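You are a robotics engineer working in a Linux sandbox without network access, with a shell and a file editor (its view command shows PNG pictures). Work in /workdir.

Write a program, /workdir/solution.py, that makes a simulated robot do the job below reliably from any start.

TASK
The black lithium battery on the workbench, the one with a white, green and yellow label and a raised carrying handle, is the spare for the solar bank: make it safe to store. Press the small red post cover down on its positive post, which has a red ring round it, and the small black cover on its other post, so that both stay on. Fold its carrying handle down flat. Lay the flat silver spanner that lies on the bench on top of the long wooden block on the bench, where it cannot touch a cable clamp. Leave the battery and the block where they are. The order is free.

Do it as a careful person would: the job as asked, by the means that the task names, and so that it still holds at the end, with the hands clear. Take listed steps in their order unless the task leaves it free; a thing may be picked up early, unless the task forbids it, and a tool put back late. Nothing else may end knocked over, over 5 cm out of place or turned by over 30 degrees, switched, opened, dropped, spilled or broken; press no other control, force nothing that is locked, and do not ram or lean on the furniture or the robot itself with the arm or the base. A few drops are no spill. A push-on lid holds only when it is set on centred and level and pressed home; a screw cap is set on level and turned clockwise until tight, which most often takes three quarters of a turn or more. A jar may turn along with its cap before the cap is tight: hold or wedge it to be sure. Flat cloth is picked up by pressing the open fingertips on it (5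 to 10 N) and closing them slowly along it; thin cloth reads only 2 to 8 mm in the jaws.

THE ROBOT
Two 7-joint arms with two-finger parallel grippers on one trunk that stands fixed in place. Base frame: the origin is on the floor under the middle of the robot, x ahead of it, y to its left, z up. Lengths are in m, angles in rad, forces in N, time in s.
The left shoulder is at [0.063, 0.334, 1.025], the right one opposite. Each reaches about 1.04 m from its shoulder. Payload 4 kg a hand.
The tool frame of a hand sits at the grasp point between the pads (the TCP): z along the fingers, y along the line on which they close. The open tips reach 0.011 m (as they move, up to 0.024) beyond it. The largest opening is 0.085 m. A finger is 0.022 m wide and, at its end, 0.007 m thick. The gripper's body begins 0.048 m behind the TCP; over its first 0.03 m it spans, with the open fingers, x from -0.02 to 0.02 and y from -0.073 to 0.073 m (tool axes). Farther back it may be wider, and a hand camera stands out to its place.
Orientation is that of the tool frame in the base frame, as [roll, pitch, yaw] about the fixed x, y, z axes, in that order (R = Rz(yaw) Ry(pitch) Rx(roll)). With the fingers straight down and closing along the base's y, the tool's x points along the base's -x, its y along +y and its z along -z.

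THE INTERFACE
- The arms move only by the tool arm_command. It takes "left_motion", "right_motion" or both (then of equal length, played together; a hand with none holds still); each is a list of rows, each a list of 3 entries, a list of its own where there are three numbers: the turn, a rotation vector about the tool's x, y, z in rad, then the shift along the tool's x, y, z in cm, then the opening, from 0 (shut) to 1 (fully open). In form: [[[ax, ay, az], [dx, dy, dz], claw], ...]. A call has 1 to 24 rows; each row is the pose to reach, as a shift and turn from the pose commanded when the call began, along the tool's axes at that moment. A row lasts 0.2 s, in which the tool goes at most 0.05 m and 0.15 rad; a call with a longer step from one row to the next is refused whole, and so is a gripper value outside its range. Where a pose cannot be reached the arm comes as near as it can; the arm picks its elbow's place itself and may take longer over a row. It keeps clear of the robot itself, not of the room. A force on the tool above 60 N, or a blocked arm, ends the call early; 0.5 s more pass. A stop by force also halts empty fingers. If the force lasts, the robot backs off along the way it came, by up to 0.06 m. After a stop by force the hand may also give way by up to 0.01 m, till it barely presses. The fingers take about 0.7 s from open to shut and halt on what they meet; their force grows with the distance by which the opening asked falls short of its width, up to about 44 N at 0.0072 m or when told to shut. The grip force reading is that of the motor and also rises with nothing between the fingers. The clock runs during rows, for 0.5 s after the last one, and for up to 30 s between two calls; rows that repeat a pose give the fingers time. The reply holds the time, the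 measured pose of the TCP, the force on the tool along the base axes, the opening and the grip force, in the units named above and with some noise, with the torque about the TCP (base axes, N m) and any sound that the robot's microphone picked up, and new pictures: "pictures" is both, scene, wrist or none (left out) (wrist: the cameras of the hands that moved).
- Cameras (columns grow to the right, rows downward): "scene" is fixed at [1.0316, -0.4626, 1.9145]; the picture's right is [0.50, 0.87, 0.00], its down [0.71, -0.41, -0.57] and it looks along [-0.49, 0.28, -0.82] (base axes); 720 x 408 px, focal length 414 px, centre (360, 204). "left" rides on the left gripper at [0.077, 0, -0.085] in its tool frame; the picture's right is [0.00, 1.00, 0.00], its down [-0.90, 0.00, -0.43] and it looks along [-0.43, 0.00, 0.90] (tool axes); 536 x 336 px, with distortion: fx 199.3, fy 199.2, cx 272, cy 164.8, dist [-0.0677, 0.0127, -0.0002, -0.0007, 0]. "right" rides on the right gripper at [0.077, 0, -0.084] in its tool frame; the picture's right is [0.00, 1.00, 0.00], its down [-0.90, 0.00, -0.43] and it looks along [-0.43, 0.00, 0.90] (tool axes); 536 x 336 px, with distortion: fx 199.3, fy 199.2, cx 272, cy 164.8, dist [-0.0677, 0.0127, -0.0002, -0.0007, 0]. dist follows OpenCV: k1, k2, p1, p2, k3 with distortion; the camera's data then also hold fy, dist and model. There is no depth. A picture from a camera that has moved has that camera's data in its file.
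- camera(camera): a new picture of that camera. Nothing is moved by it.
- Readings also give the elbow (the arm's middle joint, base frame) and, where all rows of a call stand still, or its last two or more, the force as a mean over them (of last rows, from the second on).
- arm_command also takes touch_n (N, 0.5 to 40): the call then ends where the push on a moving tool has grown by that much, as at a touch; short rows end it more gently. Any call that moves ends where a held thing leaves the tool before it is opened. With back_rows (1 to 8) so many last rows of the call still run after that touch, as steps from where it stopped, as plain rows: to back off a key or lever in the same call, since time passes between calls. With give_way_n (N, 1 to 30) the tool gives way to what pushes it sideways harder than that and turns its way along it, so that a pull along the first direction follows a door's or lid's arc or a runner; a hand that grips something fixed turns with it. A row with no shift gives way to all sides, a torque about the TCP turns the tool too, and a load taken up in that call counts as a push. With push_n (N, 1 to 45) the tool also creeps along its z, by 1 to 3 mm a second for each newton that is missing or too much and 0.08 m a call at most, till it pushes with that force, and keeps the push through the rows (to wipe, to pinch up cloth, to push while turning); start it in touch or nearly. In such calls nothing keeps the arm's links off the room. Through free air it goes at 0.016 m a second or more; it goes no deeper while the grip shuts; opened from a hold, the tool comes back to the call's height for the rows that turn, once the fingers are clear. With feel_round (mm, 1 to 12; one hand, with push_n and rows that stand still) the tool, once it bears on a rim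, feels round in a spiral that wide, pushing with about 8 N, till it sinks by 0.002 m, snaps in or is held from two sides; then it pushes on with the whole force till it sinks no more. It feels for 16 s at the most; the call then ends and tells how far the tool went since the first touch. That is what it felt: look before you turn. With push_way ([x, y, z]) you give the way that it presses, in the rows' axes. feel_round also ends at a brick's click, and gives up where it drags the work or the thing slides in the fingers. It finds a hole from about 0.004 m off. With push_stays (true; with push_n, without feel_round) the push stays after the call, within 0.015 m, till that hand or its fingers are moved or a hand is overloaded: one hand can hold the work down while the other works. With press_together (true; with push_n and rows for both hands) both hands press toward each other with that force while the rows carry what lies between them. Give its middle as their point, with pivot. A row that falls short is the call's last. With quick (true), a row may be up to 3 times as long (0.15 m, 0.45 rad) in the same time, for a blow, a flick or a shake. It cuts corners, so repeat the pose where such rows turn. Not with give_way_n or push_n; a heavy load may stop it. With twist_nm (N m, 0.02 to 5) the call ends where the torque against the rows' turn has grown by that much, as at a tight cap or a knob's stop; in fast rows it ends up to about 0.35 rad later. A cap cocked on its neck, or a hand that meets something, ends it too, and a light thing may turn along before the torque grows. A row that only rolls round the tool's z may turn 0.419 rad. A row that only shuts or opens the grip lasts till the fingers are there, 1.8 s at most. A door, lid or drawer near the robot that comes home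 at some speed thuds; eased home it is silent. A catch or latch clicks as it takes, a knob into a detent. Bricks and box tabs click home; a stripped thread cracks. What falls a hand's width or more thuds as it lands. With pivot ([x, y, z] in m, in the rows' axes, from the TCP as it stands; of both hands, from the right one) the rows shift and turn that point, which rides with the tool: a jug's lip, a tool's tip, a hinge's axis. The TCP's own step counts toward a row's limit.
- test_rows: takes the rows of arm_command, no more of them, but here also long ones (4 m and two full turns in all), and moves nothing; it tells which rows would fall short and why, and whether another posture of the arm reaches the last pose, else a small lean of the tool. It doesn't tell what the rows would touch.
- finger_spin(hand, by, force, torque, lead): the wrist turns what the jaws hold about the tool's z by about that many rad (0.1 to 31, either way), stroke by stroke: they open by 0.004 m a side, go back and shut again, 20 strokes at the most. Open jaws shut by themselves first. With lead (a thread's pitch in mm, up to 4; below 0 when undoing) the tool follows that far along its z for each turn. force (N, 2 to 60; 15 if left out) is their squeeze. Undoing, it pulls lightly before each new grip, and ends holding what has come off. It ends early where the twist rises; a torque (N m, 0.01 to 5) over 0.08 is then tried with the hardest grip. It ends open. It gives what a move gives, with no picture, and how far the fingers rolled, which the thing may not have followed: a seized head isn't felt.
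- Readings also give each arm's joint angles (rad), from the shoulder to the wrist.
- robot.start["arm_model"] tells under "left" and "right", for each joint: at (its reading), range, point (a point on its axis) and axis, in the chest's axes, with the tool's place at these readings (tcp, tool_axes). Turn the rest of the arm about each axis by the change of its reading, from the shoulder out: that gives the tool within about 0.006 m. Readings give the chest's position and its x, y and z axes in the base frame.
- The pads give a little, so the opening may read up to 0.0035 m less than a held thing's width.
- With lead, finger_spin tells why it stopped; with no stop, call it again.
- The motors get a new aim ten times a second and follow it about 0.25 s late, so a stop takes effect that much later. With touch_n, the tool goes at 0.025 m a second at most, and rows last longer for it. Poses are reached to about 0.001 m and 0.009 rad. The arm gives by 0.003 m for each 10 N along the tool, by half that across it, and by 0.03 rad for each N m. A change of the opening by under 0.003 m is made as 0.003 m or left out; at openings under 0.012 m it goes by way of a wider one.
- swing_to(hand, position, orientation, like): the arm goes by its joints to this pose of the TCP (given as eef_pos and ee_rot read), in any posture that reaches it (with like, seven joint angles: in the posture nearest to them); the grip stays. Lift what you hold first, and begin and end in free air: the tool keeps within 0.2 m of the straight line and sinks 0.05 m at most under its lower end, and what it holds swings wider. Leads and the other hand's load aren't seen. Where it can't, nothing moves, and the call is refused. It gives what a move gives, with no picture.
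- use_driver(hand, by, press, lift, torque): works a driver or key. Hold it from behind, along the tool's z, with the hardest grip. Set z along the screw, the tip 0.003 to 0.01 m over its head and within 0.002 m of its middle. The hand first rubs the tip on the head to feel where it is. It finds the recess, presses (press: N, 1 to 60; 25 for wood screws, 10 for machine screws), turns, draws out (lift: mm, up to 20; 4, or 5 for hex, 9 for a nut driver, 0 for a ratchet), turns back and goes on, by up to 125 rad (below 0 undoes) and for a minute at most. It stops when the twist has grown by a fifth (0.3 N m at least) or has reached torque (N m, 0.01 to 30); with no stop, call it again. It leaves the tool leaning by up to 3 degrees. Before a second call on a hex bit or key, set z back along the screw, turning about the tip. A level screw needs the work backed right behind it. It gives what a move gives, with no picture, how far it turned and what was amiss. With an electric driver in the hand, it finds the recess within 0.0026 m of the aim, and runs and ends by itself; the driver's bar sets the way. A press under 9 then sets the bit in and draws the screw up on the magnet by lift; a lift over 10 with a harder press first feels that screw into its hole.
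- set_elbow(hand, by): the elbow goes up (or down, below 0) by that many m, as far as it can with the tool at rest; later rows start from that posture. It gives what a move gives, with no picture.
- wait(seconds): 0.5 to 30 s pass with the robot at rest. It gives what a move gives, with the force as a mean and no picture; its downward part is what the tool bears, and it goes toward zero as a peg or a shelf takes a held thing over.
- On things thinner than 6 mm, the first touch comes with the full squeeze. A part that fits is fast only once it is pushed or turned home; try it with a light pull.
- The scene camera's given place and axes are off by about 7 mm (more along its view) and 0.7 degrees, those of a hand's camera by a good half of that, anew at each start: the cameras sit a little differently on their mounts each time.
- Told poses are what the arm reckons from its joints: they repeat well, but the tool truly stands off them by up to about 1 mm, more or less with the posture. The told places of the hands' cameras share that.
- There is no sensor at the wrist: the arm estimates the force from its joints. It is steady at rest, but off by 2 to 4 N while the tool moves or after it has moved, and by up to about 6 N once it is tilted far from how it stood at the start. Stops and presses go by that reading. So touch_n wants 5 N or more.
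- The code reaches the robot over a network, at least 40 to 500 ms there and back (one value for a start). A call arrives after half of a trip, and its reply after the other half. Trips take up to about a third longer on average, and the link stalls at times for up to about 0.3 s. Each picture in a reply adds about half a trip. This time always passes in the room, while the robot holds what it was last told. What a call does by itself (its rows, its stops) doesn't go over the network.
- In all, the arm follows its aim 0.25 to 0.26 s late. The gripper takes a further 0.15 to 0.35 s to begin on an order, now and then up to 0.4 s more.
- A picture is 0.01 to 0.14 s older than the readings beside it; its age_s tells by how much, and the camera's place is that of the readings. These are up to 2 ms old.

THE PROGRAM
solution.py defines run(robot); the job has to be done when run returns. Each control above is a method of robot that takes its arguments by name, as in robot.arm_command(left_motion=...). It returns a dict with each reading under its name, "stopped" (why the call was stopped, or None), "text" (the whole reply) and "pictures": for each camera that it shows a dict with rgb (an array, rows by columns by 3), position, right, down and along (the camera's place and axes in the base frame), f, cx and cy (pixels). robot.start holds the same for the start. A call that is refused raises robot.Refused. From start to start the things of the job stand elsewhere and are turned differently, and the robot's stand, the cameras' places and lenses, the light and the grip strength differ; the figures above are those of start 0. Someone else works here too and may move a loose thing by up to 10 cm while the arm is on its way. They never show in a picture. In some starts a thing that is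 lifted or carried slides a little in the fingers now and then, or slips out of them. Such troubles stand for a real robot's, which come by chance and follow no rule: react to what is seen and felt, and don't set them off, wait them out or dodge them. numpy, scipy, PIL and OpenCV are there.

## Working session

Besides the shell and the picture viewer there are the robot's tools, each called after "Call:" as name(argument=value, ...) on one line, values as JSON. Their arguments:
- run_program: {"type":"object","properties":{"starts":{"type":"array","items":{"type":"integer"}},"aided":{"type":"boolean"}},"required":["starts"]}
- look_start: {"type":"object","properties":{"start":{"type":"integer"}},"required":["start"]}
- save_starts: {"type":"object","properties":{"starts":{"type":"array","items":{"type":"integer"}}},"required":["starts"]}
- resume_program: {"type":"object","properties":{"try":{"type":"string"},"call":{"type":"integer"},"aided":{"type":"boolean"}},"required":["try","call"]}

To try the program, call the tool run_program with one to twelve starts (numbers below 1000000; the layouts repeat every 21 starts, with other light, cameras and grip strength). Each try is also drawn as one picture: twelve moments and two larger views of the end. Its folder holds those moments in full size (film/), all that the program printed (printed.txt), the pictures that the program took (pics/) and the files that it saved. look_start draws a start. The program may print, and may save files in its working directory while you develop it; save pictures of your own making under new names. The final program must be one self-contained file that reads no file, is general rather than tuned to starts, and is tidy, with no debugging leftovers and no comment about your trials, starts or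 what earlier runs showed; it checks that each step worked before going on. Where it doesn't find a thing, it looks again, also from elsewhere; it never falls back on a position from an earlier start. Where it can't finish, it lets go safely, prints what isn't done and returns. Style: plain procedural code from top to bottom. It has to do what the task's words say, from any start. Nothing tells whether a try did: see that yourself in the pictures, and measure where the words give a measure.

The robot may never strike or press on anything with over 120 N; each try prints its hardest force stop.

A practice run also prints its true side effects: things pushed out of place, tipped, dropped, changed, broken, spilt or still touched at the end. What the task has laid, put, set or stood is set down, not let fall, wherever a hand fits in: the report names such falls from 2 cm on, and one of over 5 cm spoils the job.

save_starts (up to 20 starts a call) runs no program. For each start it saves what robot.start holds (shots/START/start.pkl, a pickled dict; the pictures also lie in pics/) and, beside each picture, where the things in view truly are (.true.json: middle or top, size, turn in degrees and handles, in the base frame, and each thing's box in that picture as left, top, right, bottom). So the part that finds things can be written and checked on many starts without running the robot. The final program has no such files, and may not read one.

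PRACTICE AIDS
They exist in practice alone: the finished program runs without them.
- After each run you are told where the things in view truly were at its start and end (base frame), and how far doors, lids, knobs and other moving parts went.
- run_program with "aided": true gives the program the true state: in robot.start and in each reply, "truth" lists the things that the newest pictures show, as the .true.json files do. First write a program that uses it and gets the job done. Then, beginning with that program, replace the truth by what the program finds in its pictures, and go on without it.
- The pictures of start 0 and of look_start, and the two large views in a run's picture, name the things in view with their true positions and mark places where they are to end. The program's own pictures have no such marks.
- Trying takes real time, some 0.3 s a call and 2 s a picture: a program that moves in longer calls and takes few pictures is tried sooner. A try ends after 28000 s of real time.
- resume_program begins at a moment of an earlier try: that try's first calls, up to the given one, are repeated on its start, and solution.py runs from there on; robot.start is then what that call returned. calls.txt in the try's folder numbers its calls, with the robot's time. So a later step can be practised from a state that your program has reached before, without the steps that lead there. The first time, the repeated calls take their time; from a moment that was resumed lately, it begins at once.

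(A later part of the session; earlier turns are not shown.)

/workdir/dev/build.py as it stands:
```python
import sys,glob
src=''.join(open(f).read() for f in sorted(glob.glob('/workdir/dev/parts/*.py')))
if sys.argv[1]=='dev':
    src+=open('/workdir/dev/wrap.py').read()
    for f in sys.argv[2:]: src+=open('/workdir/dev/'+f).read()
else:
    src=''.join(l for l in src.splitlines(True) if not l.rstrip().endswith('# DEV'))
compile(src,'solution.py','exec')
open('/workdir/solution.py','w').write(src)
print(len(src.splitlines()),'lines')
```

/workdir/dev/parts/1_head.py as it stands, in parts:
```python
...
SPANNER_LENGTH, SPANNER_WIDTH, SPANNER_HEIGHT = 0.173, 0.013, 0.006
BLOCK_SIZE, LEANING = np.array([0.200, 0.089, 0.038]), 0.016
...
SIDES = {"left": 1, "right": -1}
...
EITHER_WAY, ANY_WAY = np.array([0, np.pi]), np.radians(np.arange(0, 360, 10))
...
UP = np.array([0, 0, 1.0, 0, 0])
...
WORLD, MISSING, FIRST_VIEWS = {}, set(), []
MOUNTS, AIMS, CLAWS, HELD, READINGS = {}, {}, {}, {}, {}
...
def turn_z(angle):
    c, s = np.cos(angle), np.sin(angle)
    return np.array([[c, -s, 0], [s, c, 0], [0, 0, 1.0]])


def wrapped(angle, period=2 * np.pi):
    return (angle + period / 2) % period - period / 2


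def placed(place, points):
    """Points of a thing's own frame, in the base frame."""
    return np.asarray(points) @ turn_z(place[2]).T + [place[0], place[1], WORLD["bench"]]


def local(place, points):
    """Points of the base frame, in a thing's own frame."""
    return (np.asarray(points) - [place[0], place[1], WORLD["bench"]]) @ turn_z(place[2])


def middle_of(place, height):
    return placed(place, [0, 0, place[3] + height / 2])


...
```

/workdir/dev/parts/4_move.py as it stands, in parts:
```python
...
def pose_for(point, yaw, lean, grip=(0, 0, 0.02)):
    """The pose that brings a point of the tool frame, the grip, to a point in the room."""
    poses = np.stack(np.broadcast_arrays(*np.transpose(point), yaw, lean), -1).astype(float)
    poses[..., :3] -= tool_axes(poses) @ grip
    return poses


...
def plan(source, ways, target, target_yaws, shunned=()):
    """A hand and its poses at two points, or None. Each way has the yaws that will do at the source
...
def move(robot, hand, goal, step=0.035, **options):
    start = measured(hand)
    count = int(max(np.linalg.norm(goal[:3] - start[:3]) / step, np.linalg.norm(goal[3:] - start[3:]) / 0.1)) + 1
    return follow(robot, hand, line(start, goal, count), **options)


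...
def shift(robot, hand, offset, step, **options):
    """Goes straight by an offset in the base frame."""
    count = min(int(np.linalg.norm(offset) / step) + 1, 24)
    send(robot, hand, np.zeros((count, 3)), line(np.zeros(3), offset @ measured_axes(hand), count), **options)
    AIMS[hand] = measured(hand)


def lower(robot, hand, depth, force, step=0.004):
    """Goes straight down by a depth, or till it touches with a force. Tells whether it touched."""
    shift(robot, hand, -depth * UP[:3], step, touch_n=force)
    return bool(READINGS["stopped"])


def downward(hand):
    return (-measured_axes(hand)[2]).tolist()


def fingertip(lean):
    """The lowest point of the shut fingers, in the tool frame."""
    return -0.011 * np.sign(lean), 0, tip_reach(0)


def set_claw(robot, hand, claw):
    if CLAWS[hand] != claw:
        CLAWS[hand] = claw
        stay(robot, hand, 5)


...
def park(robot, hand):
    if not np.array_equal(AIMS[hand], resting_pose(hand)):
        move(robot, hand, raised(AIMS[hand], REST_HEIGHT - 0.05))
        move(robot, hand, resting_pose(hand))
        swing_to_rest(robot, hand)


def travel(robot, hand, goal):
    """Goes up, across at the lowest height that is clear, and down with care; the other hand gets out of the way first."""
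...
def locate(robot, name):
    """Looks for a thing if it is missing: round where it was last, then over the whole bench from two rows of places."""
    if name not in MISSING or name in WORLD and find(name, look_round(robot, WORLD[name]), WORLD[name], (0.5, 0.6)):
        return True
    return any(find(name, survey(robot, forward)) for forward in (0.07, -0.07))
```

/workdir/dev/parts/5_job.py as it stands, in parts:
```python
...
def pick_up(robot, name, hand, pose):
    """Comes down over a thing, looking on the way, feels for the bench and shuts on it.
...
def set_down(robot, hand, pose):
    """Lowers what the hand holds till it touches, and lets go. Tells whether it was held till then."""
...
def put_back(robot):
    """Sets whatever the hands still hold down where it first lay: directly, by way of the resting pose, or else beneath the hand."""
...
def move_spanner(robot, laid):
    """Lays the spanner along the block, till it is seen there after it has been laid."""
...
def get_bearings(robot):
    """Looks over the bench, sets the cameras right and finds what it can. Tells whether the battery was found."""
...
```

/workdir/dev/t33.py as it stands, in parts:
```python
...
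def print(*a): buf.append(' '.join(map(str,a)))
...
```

```bash
cd /workdir && cat dev/parts/5_job.py; cat dev/sumr.py dev/o.sh dev/show.py dev/sub.py
```

```text
# ---------------------------------------------------------------- picking up and setting down

def unchanged(name, known):
    change = WORLD[name] - known
    turn = wrapped(change[2], np.pi if name == "spanner" else 2 * np.pi)
    return np.linalg.norm(change[:2]) < 0.012 and abs(turn) < 0.2 and not change[3:].any()


def seen_closely(name, views):
    """Fits a loose thing to close pictures; tells whether it lies where and how it was known to."""
    known = WORLD[name]
    MISSING.add(name)
    if name == "spanner":
        find(name, views, known, (0.3, 0.3))
    else:
        place = cover_posture(views, name, known) if len(views) > 1 and known[3] == 0 else known
        quality, place = fit_cover(views[-1:], name, place)
        print("  close", place.round(4), "%.2f" % quality)  # DEV
        if quality > 0.55:
            WORLD[name] = place
            MISSING.discard(name)
    return name not in MISSING and unchanged(name, known)


def pick_up(robot, name, hand, pose):
    """Comes down over a thing, looking on the way, feels for the bench and shuts on it.
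    Returns the thing's middle in the tool frame, or None if the hand is still empty."""
    gap, claw = (0.0005, 0.42) if name == "spanner" else (0.004, 0.6)
    if WORLD[name][3] == BATTERY_SIZE[2]:
        gap = BUTTON_CLEARANCE
    yaw, lean = pose[3:]
    if not travel(robot, hand, within_reach(hand, pose + 0.12 * UP)):
        return None
    set_claw(robot, hand, claw)
    views = []
    for above in (0.12, 0.035):
        if not move(robot, hand, pose + above * UP, touch_n=10):
            return None
        views.append(look(robot, hand))
        if not seen_closely(name, views):
            return None
        if name == "spanner" or WORLD[name][4] == np.pi / 2:
            yaw += wrapped(WORLD[name][2] - yaw, np.pi)
        pose = pose_for(middle_of(WORLD[name], HEIGHTS[name]), yaw, lean)
    move(robot, hand, pose + 0.035 * UP)
    centre(robot, hand, pose)
    if WORLD[name][3] == 0:
        touched = lower(robot, hand, lowest_tip(hand) - WORLD["bench"] + 0.016, 6)
        print("  touch", touched, "%.4f" % lowest_tip(hand), (measured(hand) - pose).round(4))  # DEV
        if not touched or abs(lowest_tip(hand) - WORLD["bench"]) > 0.007:
            return None
        WORLD["felt bench"] = lowest_tip(hand)
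    floor = WORLD["felt bench"] + WORLD[name][3]
    growth = tip_reach(WIDTHS[name]) - tip_reach(READINGS[hand + "_opening"])
    lower(robot, hand, lowest_tip(hand) - floor - gap - growth, 8)
    set_claw(robot, hand, 0.0)
    MISSING.add(name)
    if not holds(hand, name):
        set_claw(robot, hand, claw)
        return None
    grip = (np.r_[WORLD[name][:2], floor + HEIGHTS[name] / 2] - measured(hand)[:3]) @ tool_axes(AIMS[hand]) * [1, 0, 1]
    HELD[hand] = name
    print("  grip", grip.round(4))  # DEV
    look(robot, hand)  # DEV
    return grip


def let_go(robot, hand, height):
    set_claw(robot, hand, min(READINGS[hand + "_opening"] / 0.085 + 0.17, 1.0))
    move(robot, hand, AIMS[hand] + height * UP, step=0.015)


def set_down(robot, hand, pose):
    """Lowers what the hand holds till it touches, and lets go. Tells whether it was held till then."""
    if not travel(robot, hand, pose + 0.04 * UP) or hand not in HELD:
        return False
    move(robot, hand, pose - 0.02 * UP, step=0.004, touch_n=6)
    print("  set down", bool(READINGS["stopped"]), hand in HELD, (measured(hand) - pose).round(4))  # DEV
    if not READINGS["stopped"] or hand not in HELD:
        return False
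    shift(robot, hand, 0.0005 * UP[:3], 0.004)
    let_go(robot, hand, 0.08)
    return True


def put_back(robot):
    """Sets whatever the hands still hold down where it first lay: directly, by way of the resting pose, or else beneath the hand."""
    for hand, name in list(HELD.items()):
        first, (yaw, lean) = WORLD[name + " at first"], AIMS[hand][3:]
        yaw += wrapped(first[2] - yaw, np.pi) * (name == "spanner")
        pose = within_reach(hand, pose_for(middle_of(first, HEIGHTS[name]), yaw, lean))
        set_down(robot, hand, pose)
        if hand in HELD:
            park(robot, hand)
            set_down(robot, hand, pose)
        if hand in HELD:
            lower(robot, hand, lowest_tip(hand) - WORLD["bench"] + 0.016, 6)
            let_go(robot, hand, 0.08)


# ---------------------------------------------------------------- the spanner

def spanner_on_block():
    """Tells whether the spanner was last seen lying on the block's top from end to end."""
    ends = local(WORLD["block"], placed(WORLD["spanner"], [[side * (SPANNER_LENGTH / 2 - 0.006), 0, 0] for side in (-1, 1)]))
    print("  ends", WORLD["spanner"][3], ends[:, :2].round(3).tolist())  # DEV
    return WORLD["spanner"][3] == BLOCK_SIZE[2] and (abs(ends[:, :2]) < BLOCK_SIZE[:2] / 2 - [0, 0.01]).all()


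def drag_clear(robot):
    """Slides the spanner a little under the shut fingertips: away from the block and the battery, and toward where it first lay."""
    top = middle_of(WORLD["spanner"], 2 * SPANNER_HEIGHT)
    goals = circle(top, 0.04, 16)[0]
    room = np.minimum(clearance(pose_for(goals, WORLD["spanner"][2], 0), SPANNER_BALLS), 0.06)
    goal = goals[np.argmax(room - 0.3 * np.linalg.norm(goals - placed(WORLD["spanner at first"], [0, 0, 0]), axis=1))]
    chosen = plan(top, [(ANY_WAY, 0)], goal, ANY_WAY)
    MISSING.add("spanner")
    if chosen is None:
        return
    hand, (yaw, lean) = chosen[0], chosen[1][3:]
    pose = pose_for(top, yaw, lean, fingertip(lean))
    if travel(robot, hand, pose + 0.07 * UP):
        set_claw(robot, hand, 0.0)
        if lower(robot, hand, 0.09, 6) and measured(hand)[2] < pose[2] + 0.015:
            shift(robot, hand, goal - top, 0.004, push_n=8, push_way=downward(hand))
        print("  dragged", (goal - top).round(3), (measured(hand) - pose).round(4))  # DEV
        move(robot, hand, AIMS[hand] + 0.07 * UP)


def move_spanner(robot, laid):
    """Lays the spanner along the block, till it is seen there after it has been laid."""
    MISSING.update(["spanner"] * laid)
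    for _ in range(ATTEMPTS):
        if not locate(robot, "spanner") or not locate(robot, "block"):
            return False
        if laid and spanner_on_block():
            return True
        known, grip = WORLD["spanner"].copy(), None
        goal = np.r_[WORLD["block"][:2], WORLD["felt bench"] + BLOCK_SIZE[2] + SPANNER_HEIGHT / 2]
        chosen = plan(middle_of(known, SPANNER_HEIGHT), [(known[2] + EITHER_WAY, 0)], goal, WORLD["block"][2] + EITHER_WAY)
        if chosen is not None:
            hand, source, target = chosen
            grip = pick_up(robot, "spanner", hand, source)
        laid = grip is not None and set_down(robot, hand, pose_for(goal, *target[3:], grip))
        if laid or HELD:
            MISSING.add("block")
            put_back(robot)
        elif "spanner" not in MISSING and unchanged("spanner", known):
            drag_clear(robot)
    return False


# ---------------------------------------------------------------- the handle

def battery_in(view, parts):
    """The battery's place as parts of it show in a close picture, or None if it isn't where it was known to be."""
    quality, place = fit_battery([view], WORLD["battery"], parts, False)
    print("  battery close", ((place - WORLD["battery"]) * 1000).round(1), "%.2f" % quality)  # DEV
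    if quality > 0.2 and np.linalg.norm(place - WORLD["battery"]) < 0.008:
        return place
    MISSING.add("battery")
    return None


def handle_bar(angle):
    """The middle of the handle's bar, at angles from flat."""
    arm = HANDLE_LENGTH * np.stack([-np.cos(angle), 0 * angle, np.sin(angle)], -1)
    return placed(WORLD["battery"], HANDLE_PIVOT + arm) + [0, 0, WORLD["felt bench"] - WORLD["bench"]]


def fold_handle(robot):
    """Leads the bar over with the side of the shut fingers, away from the display and its button,
    and presses it down with their tips. The height at which they stop tells whether it lies flat."""
    WORLD["handle up"] = False
    for _ in range(ATTEMPTS // 2):
        if not locate(robot, "battery"):
            break
        yaws = WORLD["battery"][2] + EITHER_WAY
        chosen = plan(handle_bar(2.0), [(yaws, 0)], handle_bar(0.3), yaws)
        if chosen is None:
            break
        hand, (yaw, lean) = chosen[0], chosen[1][3:]
        beside = (-(0.011 + HANDLE_RADIUS) * np.cos(yaw - yaws[0]), 0, tip_reach(0) - 0.008)
        beneath = (0, 0, tip_reach(0) + HANDLE_RADIUS)
        travel(robot, hand, pose_for(handle_bar(2.0), yaw, lean, beside) + 0.06 * UP)
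        set_claw(robot, hand, 0.0)
        if battery_in(look(robot, hand), battery_marks()) is None:
            continue
        pushing = pose_for(handle_bar(np.linspace(2.0, 0.55, 16)), yaw, lean, beside)
        pressing = pose_for(handle_bar(np.linspace(0.9, -0.2, 18)), yaw, lean, beneath)
        if move(robot, hand, pushing[0], touch_n=10):
            follow(robot, hand, pushing[1:], touch_n=12)
            move(robot, hand, raised(AIMS[hand], pressing[0, 2]), step=0.01)
            move(robot, hand, pressing[0], step=0.01)
            follow(robot, hand, pressing[1:], touch_n=12)
        excess = measured(hand)[2] - pose_for(handle_bar(0.0), yaw, lean, beneath)[2]
        print("  handle excess %.4f" % excess, READINGS[hand + "_ft_force"])  # DEV
        move(robot, hand, raised(AIMS[hand], WORLD["bench"] + 0.31))
        if abs(excess) < 0.004:
            return True
    WORLD["handle up"] = "battery" in WORLD
    return False


# ---------------------------------------------------------------- the covers

def snapped():
    return "snap" in READINGS["text"]


def press_home(robot, hand, post):
    """Presses firmly on top of a cover with the shut fingers. Tells whether they stop at the height of a seated cover."""
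    yaw, lean = AIMS[hand][3:]
    pose = pose_for(np.r_[post[:2], WORLD["felt bench"] + COVER_SEAT + COVER_HEIGHT], yaw, lean, fingertip(lean))
    set_claw(robot, hand, 0.0)
    move(robot, hand, pose + 0.022 * UP, step=0.01)
    pressed = lower(robot, hand, 0.045, 33, step=0.003)
    excess = measured(hand)[2] - pose[2]
    print("  top %.4f" % excess, READINGS[hand + "_ft_force"])  # DEV
    move(robot, hand, pose + 0.022 * UP, step=0.01)
    return pressed and -0.004 < excess < 0.003


def fit_on_post(robot, colour, hand, pose, grip):
    """Carries a cover over its post, looks for the post's exact place, feels the cover onto it and presses it on."""
    yaw, lean = pose[3:]
    post = placed(WORLD["battery"], POST_TOPS[colour])
    if not travel(robot, hand, within_reach(hand, pose_for(post, yaw, lean, grip + [0, 0, 0.057]))):
        return False
    place = battery_in(look(robot, hand), post_outline(colour))
    if place is None or hand not in HELD:
        return False
    post = placed(place, POST_TOPS[colour])
    seated = pose_for(np.r_[post[:2], WORLD["felt bench"] + COVER_SEAT + COVER_HEIGHT / 2], yaw, lean, grip)
    if not move(robot, hand, seated + 0.025 * UP, step=0.01):
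        return False
    centre(robot, hand, seated)
    look(robot, hand)  # DEV
    if hand not in HELD:
        return False
    lower(robot, hand, measured(hand)[2] - seated[2] + 0.002, 5, step=0.002)
    print("  first touch", (measured(hand) - seated).round(4), READINGS[hand + "_ft_force"])  # DEV
    if hand in HELD and measured(hand)[2] - seated[2] > 0.008:
        stay(robot, hand, 4, push_n=12, feel_round=4, push_way=downward(hand))
        print("  felt", (measured(hand) - seated).round(4), READINGS[hand + "_ft_force"])  # DEV
    if hand in HELD and not snapped():
        lower(robot, hand, measured(hand)[2] - seated[2] + 0.01, 24, step=0.002)
    miss = measured(hand) - seated
    print("  pressed", miss.round(4), READINGS[hand + "_ft_force"])  # DEV
    if hand in HELD and not snapped() and (not -0.004 < miss[2] < 0.008 or np.linalg.norm(miss[:2]) > 0.006):
        return False
    let_go(robot, hand, 0.04)
    look(robot, hand)  # DEV
    return press_home(robot, hand, post)


def cover_post(robot, colour):
    """Puts a cover on its post; one that has fallen over is first turned and set down on the bench."""
    shunned = []
    for _ in range(ATTEMPTS):
        if not locate(robot, "battery") or not locate(robot, colour):
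            return False
        yaw, tilt = WORLD[colour][[2, 4]]
        if tilt == 0:
            ways, goal = [(ANY_WAY, 0)], placed(WORLD["battery"], POST_TOPS[colour])
        else:
            ways = [(ANY_WAY if tilt == np.pi else [yaw + turn], angle) for turn, angle in ((0, 1.05), (np.pi, -1.05))]
            goal = middle_of(WORLD[colour + " at first"], COVER_HEIGHT)
        chosen = plan(middle_of(WORLD[colour], COVER_HEIGHT), ways, goal, ANY_WAY, shunned[-2:])
        if chosen is None:
            return False
        hand, source, target = chosen
        grip = pick_up(robot, colour, hand, source)
        if grip is None:
            shunned.append(source)
        elif tilt != 0:
            set_down(robot, hand, pose_for(goal, *target[3:], grip))
        elif fit_on_post(robot, colour, hand, target, grip):
            return True
        if HELD:
            shunned.append(target)
            put_back(robot)
    return False


# ---------------------------------------------------------------- the job

def get_bearings(robot):
    """Looks over the bench, sets the cameras right and finds what it can. Tells whether the battery was found."""
    for record in (WORLD, HELD):
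        record.clear()
    MISSING.update(LEAST_SCORES)
    READINGS.update(robot.start)
    for hand in SIDES:
        MOUNTS[hand], CLAWS[hand], AIMS[hand] = np.zeros(6), 1.0, np.r_[READINGS[hand + "_eef_pos"], 0, 0]
    views = [make_view(hand, robot.start) for hand in SIDES]
    for hand in SIDES:
        swing_to_rest(robot, hand)
    views += survey(robot)
    calibrate(views)
    FIRST_VIEWS[:] = views
    print("  bench %.4f" % WORLD["bench"])  # DEV
    WORLD.update({"felt bench": WORLD["bench"], "handle up": True})
    if not find("battery", views) and not locate(robot, "battery"):
        return False
    for name in ("block", "spanner", "black", "red"):
        find(name, views)
    return True


def worked(robot, step, *details):
    try:
        return step(robot, *details)
    except robot.Refused:
        put_back(robot)
        return False


def run(robot):
    if not worked(robot, get_bearings):
        print("Not done: the battery was not found, so nothing was touched.")
        return
    spanner = worked(robot, move_spanner, False)
    handle = worked(robot, fold_handle)
    black = worked(robot, cover_post, "black")
    red = worked(robot, cover_post, "red")
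    spanner = spanner and worked(robot, move_spanner, True)
    for hand in SIDES:
        park(robot, hand)
    for hand in SIDES:
        move(robot, hand, np.r_[robot.start[hand + "_eef_pos"], 0, 0.3])
    checks = {"the spanner is not on the block": spanner, "the handle is not flat": handle,
              "the black cover is not on its post": black, "the red cover is not on its post": red}
    undone = [shortfall for shortfall, done in checks.items() if not done]
    print("Not done: " + "; ".join(undone) + "." if undone else "Done.")
import sys,glob,re,pickle,os,numpy as np
for d in sorted(glob.glob('/workdir/runs/'+sys.argv[1])):
    O=open(d+'/out.txt').read().split('\n'); s=d.split('start')[1]+':'
    for l in O:
        m=re.match(r'\[(\d+)\]\s+(.*)',l)
        if not m: continue
        n,t=m.groups(); f=[float(x) for x in re.findall(r'-?\d+\.\d*(?:e-?\d+)?',t)]
        if t.startswith('plan'): s+=' P' if 'None' not in t else ' NOPLAN'
        elif t.startswith('close'): s+=' c%d'%(f[-1]*100) if f[-1]<0.75 else ''
        elif t.startswith('battery close'): s+=' B%d'%(f[-1]*100) if f[-1]<0.36 or np.hypot(*f[:2])>3 else ''
        elif t.startswith('touch False'): s+=' NOTOUCH'
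        elif t.startswith('grip'): s+='g'
        elif t.startswith('set down'): s+=' down%.0f'%(f[2]*1e3) if 'True True' in t else ' DOWNFAIL'
        elif t.startswith('ends'): s+=' e%.0f'%(max(abs(f[2]),abs(f[4]))*1e3)+('' if f[0]>0.03 else '!')
        elif t.startswith('handle excess'): s+=' h%.1f'%(f[0]*1e3)
        elif t.startswith('first touch'): s+=' t%.0f'%(f[2]*1e3)
        elif t.startswith('felt'): s+=' f%.0f'%(f[2]*1e3)
        elif t.startswith('top'): s+=' top%.1f'%(f[0]*1e3)
        elif 'left the tool' in t: s+=' SLIP@'+n
        elif t.startswith('TEXT heard'): s+=' <'+t[12:]+'>'
        elif t.startswith('TEXT') and 'head pan' not in t and 'since the first' not in t: s+=' [%s %s]'%(n,t[5:35])
        elif t.startswith('STOP') and 'sank' not in t: s+=' [%s %s]'%(n,t[5:90])
        elif t.startswith(('Done','Not done','Trace')): s+=' %s(%s)'%(t,n)
    print(s[:600])
#!/bin/bash
# usage: o.sh run from to
awk -v a=${2:-0} -v b=${3:-9999} '/^\[[0-9]+\]/{n=substr($1,2)+0} n>=a && n<=b' /workdir/runs/$1/out.txt | grep -v "^ " | sed 's/  */ /g; s/ 0\. 0\. \]/]/; s/; the commanded pose.*//; s/array(//g; s/\b0\.\([0-9]\)/.\1/g' | cut -c1-150
from env import *
L=loadlog(sys.argv[1])['log']
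crop=len(sys.argv)>3
ims=[]
sel=[]
for a in sys.argv[2].split(','):
    sel+=list(range(int(a.split('-')[0]),int(a.split('-')[-1])+1))
for i in sel:
    if i>=len(L): break
    e=L[i]; h=hand_of(e)
    if e['r'].get('pictures') and h in e['r']['pictures']:
        im=e['r']['pictures'][h]['rgb'][...,::-1].copy()
        if crop: im=cv2.resize((255*(im[100:260,192:352]/255.)**0.6).astype(np.uint8),None,fx=2.5,fy=2.5,interpolation=cv2.INTER_CUBIC)
        cv2.putText(im,str(i),(4,16),0,0.6,(0,255,255),2); ims.append(im)
        print(i,e['stack'][2],{k[:5]:(t['centre'],t.get('tilt')) for k,t in truth(e).items() if 'cover' in k or k=='spanner'})
mont(ims,4 if crop else 3)
def sub(f,a,b):
    s=open('/workdir/dev/parts/'+f).read(); assert s.count(a)==1,(f,a,s.count(a)); open('/workdir/dev/parts/'+f,'w').write(s.replace(a,b))
```

```bash
cd /workdir && python3 dev/build.py dev
```

```text
1246 lines
```

Call:
run_program(starts=[53,56])

```text
start 53: the program ran to its end; ended at 358 s after 189 calls; force stops 0; side effects: none; picture: runs/017_start53/film.png
truly, at the start (base frame, m): lithium battery middle [0.59, 0.013, 0.917], turned 161.0 degrees; handle of battery zero four two one middle [0.601, 0.009, 1.056], turned to 90.0 degrees (shut 0.0, open 92.0); spanner middle [0.711, -0.311, 0.823], turned -88.0 degrees; long wood block middle [0.541, -0.4, 0.839], turned -101.0 degrees; gauge button of battery zero four two one middle [0.531, -0.005, 1.012], slid to -0.0 (shut 0.0, open 0.002)
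truly, at the end (base frame, m): lithium battery middle [0.59, 0.013, 0.917], turned 161.0 degrees; handle of battery zero four two one middle [0.639, -0.004, 1.016], turned to -0.0 degrees (shut 0.0, open 92.0); spanner middle [0.54, -0.398, 0.861], turned -102.0 degrees; long wood block middle [0.541, -0.4, 0.839], turned -101.0 degrees; red post cover middle [0.495, -0.091, 1.008], turned -87.0 degrees; gauge button of battery zero four two one middle [0.531, -0.005, 1.012], slid to -0.0 (shut 0.0, open 0.002); black post cover middle [0.579, 0.153, 1.008], turned -85.0 degrees
truly, parts that move: handle of battery zero four two one turns from 0 (shut) to 92 (open) degrees: 90 at the start, -0 to 90 on the way, -0 at the end; gauge button of battery zero four two one slides from 0 (shut) to 2 (open) mm: -0 at the start, -0 to -0 on the way, -0 at the end; wing nut of the left red link clamp turns from 0 (shut) to 180 (open) degrees: 0 at the start, 0 to 0 on the way, 0 at the end; multimeter dial turns from -50 (shut) to 50 (open) degrees: 0 at the start, 0 to 0 on the way, 0 at the end; wing nut of the left black link clamp turns from 0 (shut) to 180 (open) degrees: 0 at the start, 0 to 0 on the way, 0 at the end; wing nut of the black inverter clamp turns from 0 (shut) to 180 (open) degrees: 0 at the start, 0 to 0 on the way, 0 at the end; wing nut of the right red link clamp turns from 0 (shut) to 180 (open) degrees: -0 at the start, -0 to -0 on the way, -0 at the end; wing nut of the right black link clamp turns from 0 (shut) to 180 (open) degrees: -0 at the start, -0 to -0 on the way, -0 at the end
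Done.
calls 189 slips 2

start 56: the program ran to its end; ended at 342 s after 165 calls; force stops 0; side effects: none; picture: runs/017_start56/film.png
truly, at the start (base frame, m): lithium battery middle [0.481, 0.087, 0.917], turned -157.0 degrees; handle of battery zero four two one middle [0.492, 0.092, 1.056], turned to 90.0 degrees (shut 0.0, open 92.0); spanner middle [0.519, -0.466, 0.823], turned 3.0 degrees; long wood block middle [0.485, -0.646, 0.839], turned 91.0 degrees; gauge button of battery zero four two one middle [0.45, 0.034, 1.012], slid to -0.0 (shut 0.0, open 0.002)
truly, at the end (base frame, m): lithium battery middle [0.481, 0.087, 0.917], turned -157.0 degrees; handle of battery zero four two one middle [0.529, 0.107, 1.016], turned to -0.0 degrees (shut 0.0, open 92.0); spanner middle [0.484, -0.648, 0.861], turned -89.0 degrees; long wood block middle [0.485, -0.646, 0.839], turned 91.0 degrees; black post cover middle [0.378, 0.183, 1.008], turned -158.0 degrees; gauge button of battery zero four two one middle [0.45, 0.034, 1.012], slid to -0.0 (shut 0.0, open 0.002); red post cover middle [0.481, -0.054, 1.008], turned -70.0 degrees
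truly, parts that move: handle of battery zero four two one turns from 0 (shut) to 92 (open) degrees: 90 at the start, -0 to 90 on the way, -0 at the end; gauge button of battery zero four two one slides from 0 (shut) to 2 (open) mm: -0 at the start, -0 to -0 on the way, -0 at the end; multimeter dial turns from -50 (shut) to 50 (open) degrees: 0 at the start, 0 to 0 on the way, 0 at the end; wing nut of the left red link clamp turns from 0 (shut) to 180 (open) degrees: 0 at the start, 0 to 0 on the way, 0 at the end; wing nut of the left black link clamp turns from 0 (shut) to 180 (open) degrees: 0 at the start, 0 to 0 on the way, 0 at the end; wing nut of the black inverter clamp turns from 0 (shut) to 180 (open) degrees: 0 at the start, 0 to 0 on the way, 0 at the end; wing nut of the right red link clamp turns from 0 (shut) to 180 (open) degrees: -0 at the start, -0 to -0 on the way, -0 at the end; wing nut of the right black link clamp turns from 0 (shut) to 180 (open) degrees: -0 at the start, -0 to -0 on the way, -0 at the end
Done.
calls 165 slips 1
```

```bash
cd /workdir && python3 dev/sumr.py '017_*'; bash dev/o.sh 017_start56 0 70; echo; bash dev/o.sh 017_start53 60 200
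```

```text
53: Pg SLIP@39 Pg SLIP@60 Pg down-1 e1 P h-0.4 Pg t2 <snap> top-0.0 Pg t1 <snap> top-0.5 e1 Done.(189)
56: Pg SLIP@42 Pg down-0 e1 P h-0.0 Pg t0 <snap> top-0.4 Pg t1 <snap> top-0.2 e0 Done.(165)
[27] bench .8180
[27] battery [.4802 .0867 3.552 ] .74 .46
[27] battery [.3014 .1341 3.081 ] .55 .05
[27] battery [.3039 .0573 3.0399] .54 .05
[27] blk .71 .83 [ .484 -.646 1.583]
[27] blk .38 .83 [ .484 -.646 1.583]
[27] blk .37 .56 [ .733 -.429 1.57 ]
[27] block [ .484 -.6457 1.5832] [.77 .6 .47]
[27] spanner 0 [ .5196 -.4664 .0594] [.9 .82 .74 .71 .64 .61]
[27] spanner .016 [ .5203 -.4633 .0524] [.74 .69 .47 .47 .46 .45]
[27] spanner .038 [ .4859 -.6794 4.6813] [.47 .47 .45 .48 .28 .36]
[27] cover black [.5302 .3499 0.] [ .95 .02 -.07]
[27] cover black [ .5406 -.6479 0. .038 0. ] [-.18 -.21 -.16]
[27] cover black [.5351 .0249 0. .19 0. ] [.21 .21 .08]
[27] cover red [ .54 -.2202 0.] [1.06 .31 .36]
[27] cover red [ .505 -.5754 0. .038 0. ] [-.23 -.11 -.17]
[27] cover red [.6032 .0176 0. .19 0. ] [.03 .06 .02]
[27] plan -.28 ['right', [ .52, -.47, .84, .06, 0. ]), [ .48, -.65, .88, -1.56, 0. ])]
[31] spanner 0 [ .5178 -.4667 .0612] [.92 .83 .57 .6 .92 .83]
[31] spanner .016 [ .5236 -.4664 .0608] [.9 .83 .53 .57 .9 .83]
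[31] spanner .038 [ .5163 -.5759 4.6856] [.27 .28 .12 .08 .04 .04]
[33] spanner 0 [ .5174 -.4667 .0618] [.92 .83 .57 .83 .92 .83]
[33] spanner .016 [ .5232 -.4665 .0593] [.89 .84 .53 .84 .89 .84]
[33] spanner .038 [ .5166 -.5758 1.5082] [.29 .28 .13 .1 .17 .19]
[38] touch True .8200 [.0009 .0002 .0019]
[40] grip [-.0008 -0. .021 ]
[42] STOP stopped in row 3 (right hand): the held thing left the tool
[51] spanner 0 [ .5186 -.4814 .2813] [.93 .84 .66 .62 .54 .46]
[51] spanner .016 [ .5192 -.4815 .2939] [.85 .8 .85 .8 .44 .43]
[51] spanner .038 [ .487 -.6445 4.6732] [.46 .47 .43 .46 .23 .14]
[51] plan -.69 ['right', [ .52, -.48, .84, .28, 0. ]), [ .48, -.65, .88, -1.56, 0. ])]
[55] spanner 0 [ .5168 -.4822 .2833] [.92 .83 .58 .83 .92 .83]
[55] spanner .016 [ .522 -.4808 .2829] [.9 .84 .54 .84 .9 .84]
[55] spanner .038 [ .5183 -.482 3.4251] [.27 .28 .26 .14 .19 .79]
[57] spanner 0 [ .5166 -.4822 .2836] [.92 .84 .58 .63 .92 .84]
[57] spanner .016 [ .5218 -.4809 .2845] [.9 .84 .54 .8 .9 .84]
[57] spanner .038 [ .5211 -.4813 .285 ] [.26 .27 .25 .13 .82 .5 ]
[59] touch True .8199 [-.0005 .0002 .0018]
[61] grip [.0002 0. .022 ]
[65] set down True True [ .0004 -.0003 -.0001]

[60] STOP stopped in row 3 (right hand): the held thing left the tool
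[69] spanner 0 [ .7082 -.3085 4.4848] [.84 .92 .65 .66 .61 .59]
[69] spanner .016 [ .5344 -.392 1.298 ] [.54 .53 .49 .53 .54 .47]
[69] spanner .038 [ .5428 -.3905 4.4677] [.5 .51 .49 .51 .5 .51]
[69] plan -.48 ['right', [ .71, -.31, .84, 1.34, 0. ]), [ .54, -.4 , .88, 1.35, 0. ])]
[73] spanner 0 [ .7072 -.3096 4.4838] [.84 .93 .84 .93 .49 .51]
[73] spanner .016 [ .7079 -.3065 4.4858] [.36 .33 .84 .9 .23 .23]
[73] spanner .038 [ .606 -.3002 1.0871] [.27 .24 .22 .22 .02 .02]
[75] spanner 0 [ .7073 -.3097 4.4834] [.85 .94 .85 .94 .49 .51]
[75] spanner .016 [ .708 -.3059 4.4843] [.83 .89 .3 .28 .25 .21]
[75] spanner .038 [ .594 -.3185 4.6375] [.22 .22 .22 .23 .02 .02]
[77] touch True .8204 [-.0001 -.0007 .0008]
[79] grip [ .0004 -0. .0224]
[83] set down True True [ .001 -.0001 -.0006]
[95] spanner 0 [ .5472 -.3986 4.4999] [.53 .59 .54 .55 .45 .5 ]
[95] spanner .016 [ .5422 -.3986 4.517 ] [.71 .76 .71 .76 .71 .76]
[95] spanner .038 [ .5407 -.3973 4.5032] [.86 .95 .86 .95 .86 .95]
[103] blk .88 .83 [ .54 -.399 1.37 ]
[103] blk .48 .63 [ .505 -.391 1.352]
[103] blk .47 .68 [ .543 -.386 1.368]
[103] block [ .5403 -.3989 1.3704] [.85 .55 .57]
[103] ends .038 [[.082, -.001], [-.079, .001]]
[103] plan -.52 ['left', [ .57, .02, 1.08, -.33, .3 ]), [ .64, -0. , 1.05, -.33, .3 ])]
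[109] battery close [.7 .1 0. ] .41
[114] handle excess -.0004 [-.3, .1, 11.8]
[115] plan -.18 ['left', [ .63, .35, .85, -0. , 0. ]), [ .58, .15, 1.03, -.35, 0. ])]
[120] close [.6308 .3518 0.] 1.04
[122] ways -.62 [1.02 .62 .49 .59 .65 .65 .57 .58 .62]
[122] close [.6312 .3516 0.] 1.01
[124] touch True .8206 [-.0004 -.0007 -.0104]
[126] grip [-.0005 -0. .0159]
[130] battery close [.1 .3 0. ] .52
[136] first touch [-.0003 -.0003 .0018] [1.6, .9, 2.3]
[137] TEXT heard: snap
[137] pressed [-.0005 -.0006 .0003] [-1.6, 1.3, 16.7]
[143] top -.0000 [.4, -1.6, 4.1]
[144] plan -.86 ['right', [ .65, -.22, .85, -.52, -.3 ]), [ .5 , -.09, 1.03, -.35, -.3 ])]
[151] close [ .6396 -.2189 0.] 1.00
[153] ways -.24 [.95 .85 .62 .61 .82 .82 .62 .62 .85]
[153] close [ .6402 -.2192 0.] .94
[155] touch True .8208 [-.0005 .0002 -.007]
[157] grip [-.0004 -0. .0193]
[161] battery close [-.7 -.1 0. ] .46
[167] first touch [ .0004 -.0007 .0011] [-.3, -1.7, 1.5]
[168] TEXT heard: snap
[168] pressed [ .0005 -.0007 -.0003] [1.5, -4.4, 17.8]
[174] top -.0005 [1.5, .4, 3.2]
[184] spanner 0 [ .5473 -.3982 4.4994] [.52 .58 .54 .56 .46 .5 ]
[184] spanner .016 [ .542 -.3983 4.5237] [.71 .76 .71 .76 .71 .76]
[184] spanner .038 [ .5407 -.3973 4.5031] [.86 .95 .86 .95 .86 .95]
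[184] ends .038 [[.082, -.001], [-.079, .001]]
[189] Done.
```

```bash
cd /workdir && cat dev/exp2.py; grep -n "truly" runs/016_start56/*.txt | head -3; ls runs/016_start56; bash dev/o.sh 016_start56 27 75 | head -70
```

```text
# EXPERIMENT: tip the covers over on purpose, then do the job
def _tip(robot, colour, yaws, targets):
    first = WORLD[colour + " at first"]
    for _ in range(3):
        locate(robot, colour)
        chosen = plan(middle_of(WORLD[colour], COVER_HEIGHT), [(yaws(), 1.2)], middle_of(first, COVER_HEIGHT), targets)
        if chosen is None: print("no plan"); return None
        hand, source, target = chosen
        grip = pick_up(robot, colour, hand, source)
        if grip is not None:
            set_down(robot, hand, pose_for(middle_of(first, COVER_HEIGHT), *target[3:], grip)); put_back(robot)
            return target[3]
def _run(robot):
    get_bearings(robot)
    rng = np.random.default_rng(int(WORLD["battery"][1] * 1e4) % 1000)
    fold_handle(robot)
    every = np.radians(np.arange(0, 360, 10))
    for k, colour in enumerate(rng.permutation(["black", "red"]).tolist()):
        yaw = _tip(robot, colour, lambda: every, rng.uniform(-1.7, 1.7) + np.radians(np.arange(-40, 41, 10)))
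        if k and yaw is not None:
            locate(robot, colour)
            WORLD[colour][[2, 4]] = yaw + np.pi, np.pi / 2
            _tip(robot, colour, lambda: [WORLD[colour][2] + np.pi], every)
        locate(robot, colour)
        print(colour, WORLD[colour].round(2), [(t["centre"], t["tilt"]) for t in READINGS["truth"] if colour + " post" in t["name"]])
        print(colour, cover_post(robot, colour))
    for hand in SIDES:
        park(robot, hand)
calls.txt
film
film.png
log.pkl
out.txt
pics
printed.txt
solution.py
[27] bench .8179
[27] battery [.4801 .0867 3.5521] .74 .46
[27] battery [.3014 .1339 3.0803] .55 .05
[27] battery [.3039 .0573 3.0401] .54 .05
[27] blk .71 .83 [ .484 -.646 1.584]
[27] blk .38 .83 [ .484 -.646 1.584]
[27] blk .37 .56 [ .733 -.429 1.571]
[27] block [ .4841 -.6458 1.5838] [.77 .6 .46]
[27] spanner 0 [ .5196 -.4664 .059 ] [.9 .82 .74 .71 .64 .61]
[27] spanner .016 [ .5202 -.4634 .0534] [.74 .69 .47 .47 .46 .45]
[27] spanner .038 [ .4859 -.6806 4.6807] [.47 .47 .45 .48 .27 .37]
[27] cover black [.5303 .3498 0.] [ .95 .02 -.07]
[27] cover black [ .4294 -.7012 0. .038 0. ] [-.17 -.21 -.19]
[27] cover black [.5351 .0249 0. .19 0. ] [.21 .21 .08]
[27] cover red [ .5399 -.2203 0.] [1.06 .31 .36]
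[27] cover red [ .5323 -.6 0. .038 0. ] [-.23 -.14 -.26]
[27] cover red [.6033 .0175 0. .19 0. ] [.03 .06 .02]
[27] plan -.28 ['right', [ .52, -.47, .84, .06, 0. ]), [ .48, -.65, .88, -1.56, 0. ])]
[31] spanner 0 [ .5176 -.4664 .0615] [.92 .83 .57 .6 .92 .83]
[31] spanner .016 [ .5236 -.4662 .06 ] [.9 .84 .9 .84 .9 .84]
[31] spanner .038 [ .5161 -.5758 4.6835] [.27 .28 .12 .09 .18 .19]
[33] spanner 0 [ .5172 -.4664 .0612] [.86 .79 .86 .79 .5 .4 ]
[33] spanner .016 [ .5243 -.4662 .0593] [.84 .79 .84 .79 .84 .79]
[33] spanner .038 [ .5168 -.5742 1.51 ] [.3 .27 .13 .1 .09 .07]
[36] touch True .8199 [ .0004 -.0009 .0019]
[49] spanner 0 [ .4976 -.5192 6.2252] [.84 .93 .66 .63 .93 .84]
[49] spanner .016 [ .4991 -.5187 -.0513] [.82 .87 .87 .54 .45 .45]
[49] spanner .038 [ .4875 -.6443 4.6856] [.48 .48 .48 .47 .26 .24]
[49] plan -1.78 ['right', [ .5 , -.52, .84, -.06, 0. ]), [ .48, -.65, .88, -1.56, 0. ])]
[53] spanner 0 [ .496 -.5192 6.2269] [.84 .92 .92 .84 .84 .92]
[53] spanner .016 [ .5015 -.5196 6.2263] [.84 .9 .84 .52 .84 .9 ]
[53] spanner .038 [ .4879 -.6352 4.6955] [.31 .34 .19 .15 .2 .14]
[55] spanner 0 [ .4955 -.5191 6.227 ] [.84 .92 .56 .84 .84 .92]
[55] spanner .016 [ .5005 -.5196 6.2275] [.84 .89 .56 .52 .84 .89]
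[55] spanner .038 [ .4976 -.5197 3.0846] [.29 .31 .28 .14 .2 .76]
[57] touch True .8522 [ .0003 -0. .0342]
[57] plan -1.78 ['right', [ .5 , -.52, .84, -.06, 0. ]), [ .48, -.65, .88, -1.56, 0. ])]
[61] spanner 0 [ .4955 -.5191 6.2264] [.84 .92 .55 .84 .84 .92]
[61] spanner .016 [ .5008 -.5195 6.2259] [.84 .9 .84 .52 .84 .9 ]
[61] spanner .038 [ .5138 -.6371 4.6872] [.28 .3 .28 .14 .08 .09]
[63] spanner 0 [ .4954 -.519 6.2268] [.83 .92 .56 .83 .83 .92]
[63] spanner .016 [ .5007 -.5195 6.2261] [.84 .89 .84 .52 .84 .89]
[63] spanner .038 [ .5141 -.6412 4.6826] [.29 .32 .28 .14 .08 .09]
[65] touch True .8521 [.0004 .0002 .0341]
[65] plan -1.77 ['right', [ .5 , -.52, .84, -.06, 0. ]), [ .48, -.65, .88, -1.56, 0. ])]
[69] spanner 0 [ .4955 -.5191 6.2254] [.83 .92 .55 .83 .83 .92]
[69] spanner .016 [ .5007 -.5195 6.226 ] [.83 .9 .83 .52 .83 .9 ]
[69] spanner .038 [ .5139 -.635 4.6811] [.3 .32 .28 .14 .09 .09]
[71] spanner 0 [ .4954 -.5191 6.2266] [.83 .92 .56 .83 .83 .92]
[71] spanner .016 [ .5007 -.5196 6.2274] [.83 .89 .56 .52 .83 .89]
[71] spanner .038 [ .514 -.6413 4.6889] [.3 .33 .29 .16 .19 .1 ]
[73] touch True .8522 [ .0002 -.0004 .0342]
[73] plan -1.78 ['right', [ .5 , -.52, .84, -.06, 0. ]), [ .48, -.65, .88, -1.56, 0. ])]
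```

```bash
cd /workdir && cat > dev/exp3.py <<'EOF'


# EXPERIMENT: put the spanner in awkward places on purpose, then lay it on the block
def _put(robot, spot, yaw, base=0.0):
    for _ in range(4):
        locate(robot, "spanner")
        known = WORLD["spanner"]
        goal = np.r_[spot[:2], WORLD["felt bench"] + base + SPANNER_HEIGHT / 2]
        chosen = plan(middle_of(known, SPANNER_HEIGHT), [(known[2] + EITHER_WAY, 0)], goal, yaw + EITHER_WAY)
        if chosen is None: print("no plan for set-up"); return False
        hand, source, target = chosen
        grip = pick_up(robot, "spanner", hand, source)
        if grip is not None and set_down(robot, hand, pose_for(goal, *target[3:], grip)):
            return True
        put_back(robot)
    return False
def _push(robot, offset):
    locate(robot, "spanner")
    top = middle_of(WORLD["spanner"], 2 * SPANNER_HEIGHT)
    chosen = plan(top, [(ANY_WAY, 0)], top + offset, ANY_WAY)
    if chosen is None: print("no plan for push"); return
    hand, (yaw, lean) = chosen[0], chosen[1][3:]
    pose = pose_for(top, yaw, lean, fingertip(lean))
    travel(robot, hand, pose + 0.07 * UP); set_claw(robot, hand, 0.0)
    lower(robot, hand, 0.09, 6)
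    shift(robot, hand, offset, 0.004, push_n=8, push_way=downward(hand))
    move(robot, hand, AIMS[hand] + 0.07 * UP)
    MISSING.add("spanner")
def _tell(robot, tag):
    hand = "left" if WORLD["block"][1] > 0 else "right"
    MISSING.add("spanner"); ok = locate(robot, "spanner")
    print(tag, ok, "in block frame", local(WORLD["block"], middle_of(WORLD["spanner"], 0)).round(3), "turn %.2f" % wrapped(WORLD["spanner"][2] - WORLD["block"][2], np.pi),
          [(t["centre"], t.get("tilt")) for t in READINGS["truth"] if t["name"] == "spanner"])
def _run(robot):
    get_bearings(robot)
    b = WORLD["block"].copy()
    first = local(b, middle_of(WORLD["spanner"], 0))
    side = np.sign(first[1])
    if _put(robot, placed(b, [0, side * 0.080, 0]), b[2]):
        _push(robot, turn_z(b[2]) @ [0, -side * 0.022, 0])
    _tell(robot, "flush")
    print("result", move_spanner(robot, False))
    _put(robot, placed(b, [0.03, side * 0.075, 0]), b[2] + np.pi / 2 + 0.3, BLOCK_SIZE[2])
    _tell(robot, "leaning")
    print("result", move_spanner(robot, False))
    for hand in SIDES:
        park(robot, hand)
EOF
python3 dev/build.py dev exp3.py
```

```text
1293 lines
```

Call:
run_program(starts=[53,56,44], aided=true)

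```text
start 53: the program ran to its end; ended at 623 s after 332 calls; force stops 0; side effects: none; picture: runs/018_start53/film.png
truly, at the start (base frame, m): lithium battery middle [0.59, 0.013, 0.917], turned 161.0 degrees; handle of battery zero four two one middle [0.601, 0.009, 1.056], turned to 90.0 degrees (shut 0.0, open 92.0); spanner middle [0.711, -0.311, 0.823], turned -88.0 degrees; long wood block middle [0.541, -0.4, 0.839], turned -101.0 degrees; gauge button of battery zero four two one middle [0.531, -0.005, 1.012], slid to -0.0 (shut 0.0, open 0.002)
truly, at the end (base frame, m): lithium battery middle [0.59, 0.013, 0.917], turned 161.0 degrees; handle of battery zero four two one middle [0.601, 0.009, 1.056], turned to 90.0 degrees (shut 0.0, open 92.0); spanner middle [0.62, -0.389, 0.85], turned -176.0 degrees; long wood block middle [0.54, -0.4, 0.839], turned -101.0 degrees
truly, parts that move: handle of battery zero four two one turns from 0 (shut) to 92 (open) degrees: 90 at the start, 90 to 90 on the way, 90 at the end; gauge button of battery zero four two one slides from 0 (shut) to 2 (open) mm: -0 at the start, -0 to -0 on the way, -0 at the end; wing nut of the left red link clamp turns from 0 (shut) to 180 (open) degrees: 0 at the start, 0 to 0 on the way, 0 at the end; multimeter dial turns from -50 (shut) to 50 (open) degrees: 0 at the start, 0 to 0 on the way, 0 at the end; wing nut of the left black link clamp turns from 0 (shut) to 180 (open) degrees: 0 at the start, 0 to 0 on the way, 0 at the end; wing nut of the black inverter clamp turns from 0 (shut) to 180 (open) degrees: 0 at the start, 0 to 0 on the way, 0 at the end; wing nut of the right red link clamp turns from 0 (shut) to 180 (open) degrees: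 -0 at the start, -0 to -0 on the way, -0 at the end; wing nut of the right black link clamp turns from 0 (shut) to 180 (open) degrees: -0 at the start, -0 to -0 on the way, -0 at the end
flush True in block frame [ 0.004 -0.06   0.   ] turn 0.02 [([0.599, -0.409, 0.823], 0)]
result True
leaning False in block frame [ 0.028 -0.077  0.038] turn -0.01 [([0.62, -0.389, 0.85], 18)]
result False
calls 332 slips 2

start 56: the program ran to its end; ended at 446 s after 221 calls; force stops 0; side effects: none; picture: runs/018_start56/film.png
truly, at the start (base frame, m): lithium battery middle [0.481, 0.087, 0.917], turned -157.0 degrees; handle of battery zero four two one middle [0.492, 0.092, 1.056], turned to 90.0 degrees (shut 0.0, open 92.0); spanner middle [0.519, -0.466, 0.823], turned 3.0 degrees; long wood block middle [0.485, -0.646, 0.839], turned 91.0 degrees; gauge button of battery zero four two one middle [0.45, 0.034, 1.012], slid to -0.0 (shut 0.0, open 0.002)
truly, at the end (base frame, m): lithium battery middle [0.481, 0.087, 0.917], turned -157.0 degrees; handle of battery zero four two one middle [0.492, 0.092, 1.056], turned to 90.0 degrees (shut 0.0, open 92.0); spanner middle [0.484, -0.646, 0.861], turned -89.0 degrees; long wood block middle [0.485, -0.646, 0.839], turned 91.0 degrees; black post cover middle [0.53, 0.35, 0.832], turned -90.0 degrees
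truly, parts that move: handle of battery zero four two one turns from 0 (shut) to 92 (open) degrees: 90 at the start, 90 to 90 on the way, 90 at the end; gauge button of battery zero four two one slides from 0 (shut) to 2 (open) mm: -0 at the start, -0 to -0 on the way, -0 at the end; multimeter dial turns from -50 (shut) to 50 (open) degrees: 0 at the start, 0 to 0 on the way, 0 at the end; wing nut of the left red link clamp turns from 0 (shut) to 180 (open) degrees: 0 at the start, 0 to 0 on the way, 0 at the end; wing nut of the left black link clamp turns from 0 (shut) to 180 (open) degrees: 0 at the start, 0 to 0 on the way, 0 at the end; wing nut of the black inverter clamp turns from 0 (shut) to 180 (open) degrees: 0 at the start, 0 to 0 on the way, 0 at the end; wing nut of the right red link clamp turns from 0 (shut) to 180 (open) degrees: -0 at the start, -0 to -0 on the way, -0 at the end; wing nut of the right black link clamp turns from 0 (shut) to 180 (open) degrees: -0 at the start, -0 to -0 on the way, -0 at the end
flush True in block frame [-0.002 -0.061  0.   ] turn -0.01 [([0.545, -0.648, 0.823], 0)]
result True
leaning True in block frame [ 0.028 -0.081  0.016] turn -1.18 [([0.567, -0.617, 0.848], 163)]
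result True
calls 221 slips 1

start 44: the program ran to its end; ended at 404 s after 200 calls; force stops 0; side effects: none; picture: runs/018_start44/film.png
truly, at the start (base frame, m): lithium battery middle [0.56, 0.15, 0.917], turned 180.0 degrees; handle of battery zero four two one middle [0.572, 0.15, 1.056], turned to 90.0 degrees (shut 0.0, open 92.0); spanner middle [0.481, -0.121, 0.823], turned -87.0 degrees; long wood block middle [0.624, -0.332, 0.839], turned -87.0 degrees; gauge button of battery zero four two one middle [0.51, 0.114, 1.012], slid to -0.0 (shut 0.0, open 0.002)
truly, at the end (base frame, m): lithium battery middle [0.56, 0.15, 0.917], turned 180.0 degrees; handle of battery zero four two one middle [0.572, 0.15, 1.056], turned to 90.0 degrees (shut 0.0, open 92.0); spanner middle [0.629, -0.333, 0.861], turned 93.0 degrees; long wood block middle [0.631, -0.332, 0.839], turned -87.0 degrees; black post cover middle [0.58, 0.45, 0.832], turned -90.0 degrees
truly, parts that move: handle of battery zero four two one turns from 0 (shut) to 92 (open) degrees: 90 at the start, 90 to 90 on the way, 90 at the end; gauge button of battery zero four two one slides from 0 (shut) to 2 (open) mm: -0 at the start, -0 to -0 on the way, -0 at the end; wing nut of the left red link clamp turns from 0 (shut) to 180 (open) degrees: 0 at the start, 0 to 0 on the way, 0 at the end; multimeter dial turns from -50 (shut) to 50 (open) degrees: 0 at the start, 0 to 0 on the way, 0 at the end; wing nut of the left black link clamp turns from 0 (shut) to 180 (open) degrees: 0 at the start, 0 to 0 on the way, 0 at the end; wing nut of the black inverter clamp turns from 0 (shut) to 180 (open) degrees: 0 at the start, 0 to 0 on the way, 0 at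 the end; wing nut of the right red link clamp turns from 0 (shut) to 180 (open) degrees: -0 at the start, -0 to -0 on the way, -0 at the end; right bench drawer slides from 0 (shut) to 360 (open) mm: 0 at the start, 0 to 0 on the way, 0 at the end
flush True in block frame [-0.001  0.059  0.   ] turn -0.07 [([0.563, -0.337, 0.823], 0)]
result True
leaning True in block frame [0.039 0.082 0.016] turn -1.20 [([0.544, -0.298, 0.848], 17)]
result True
calls 200 slips 0
```

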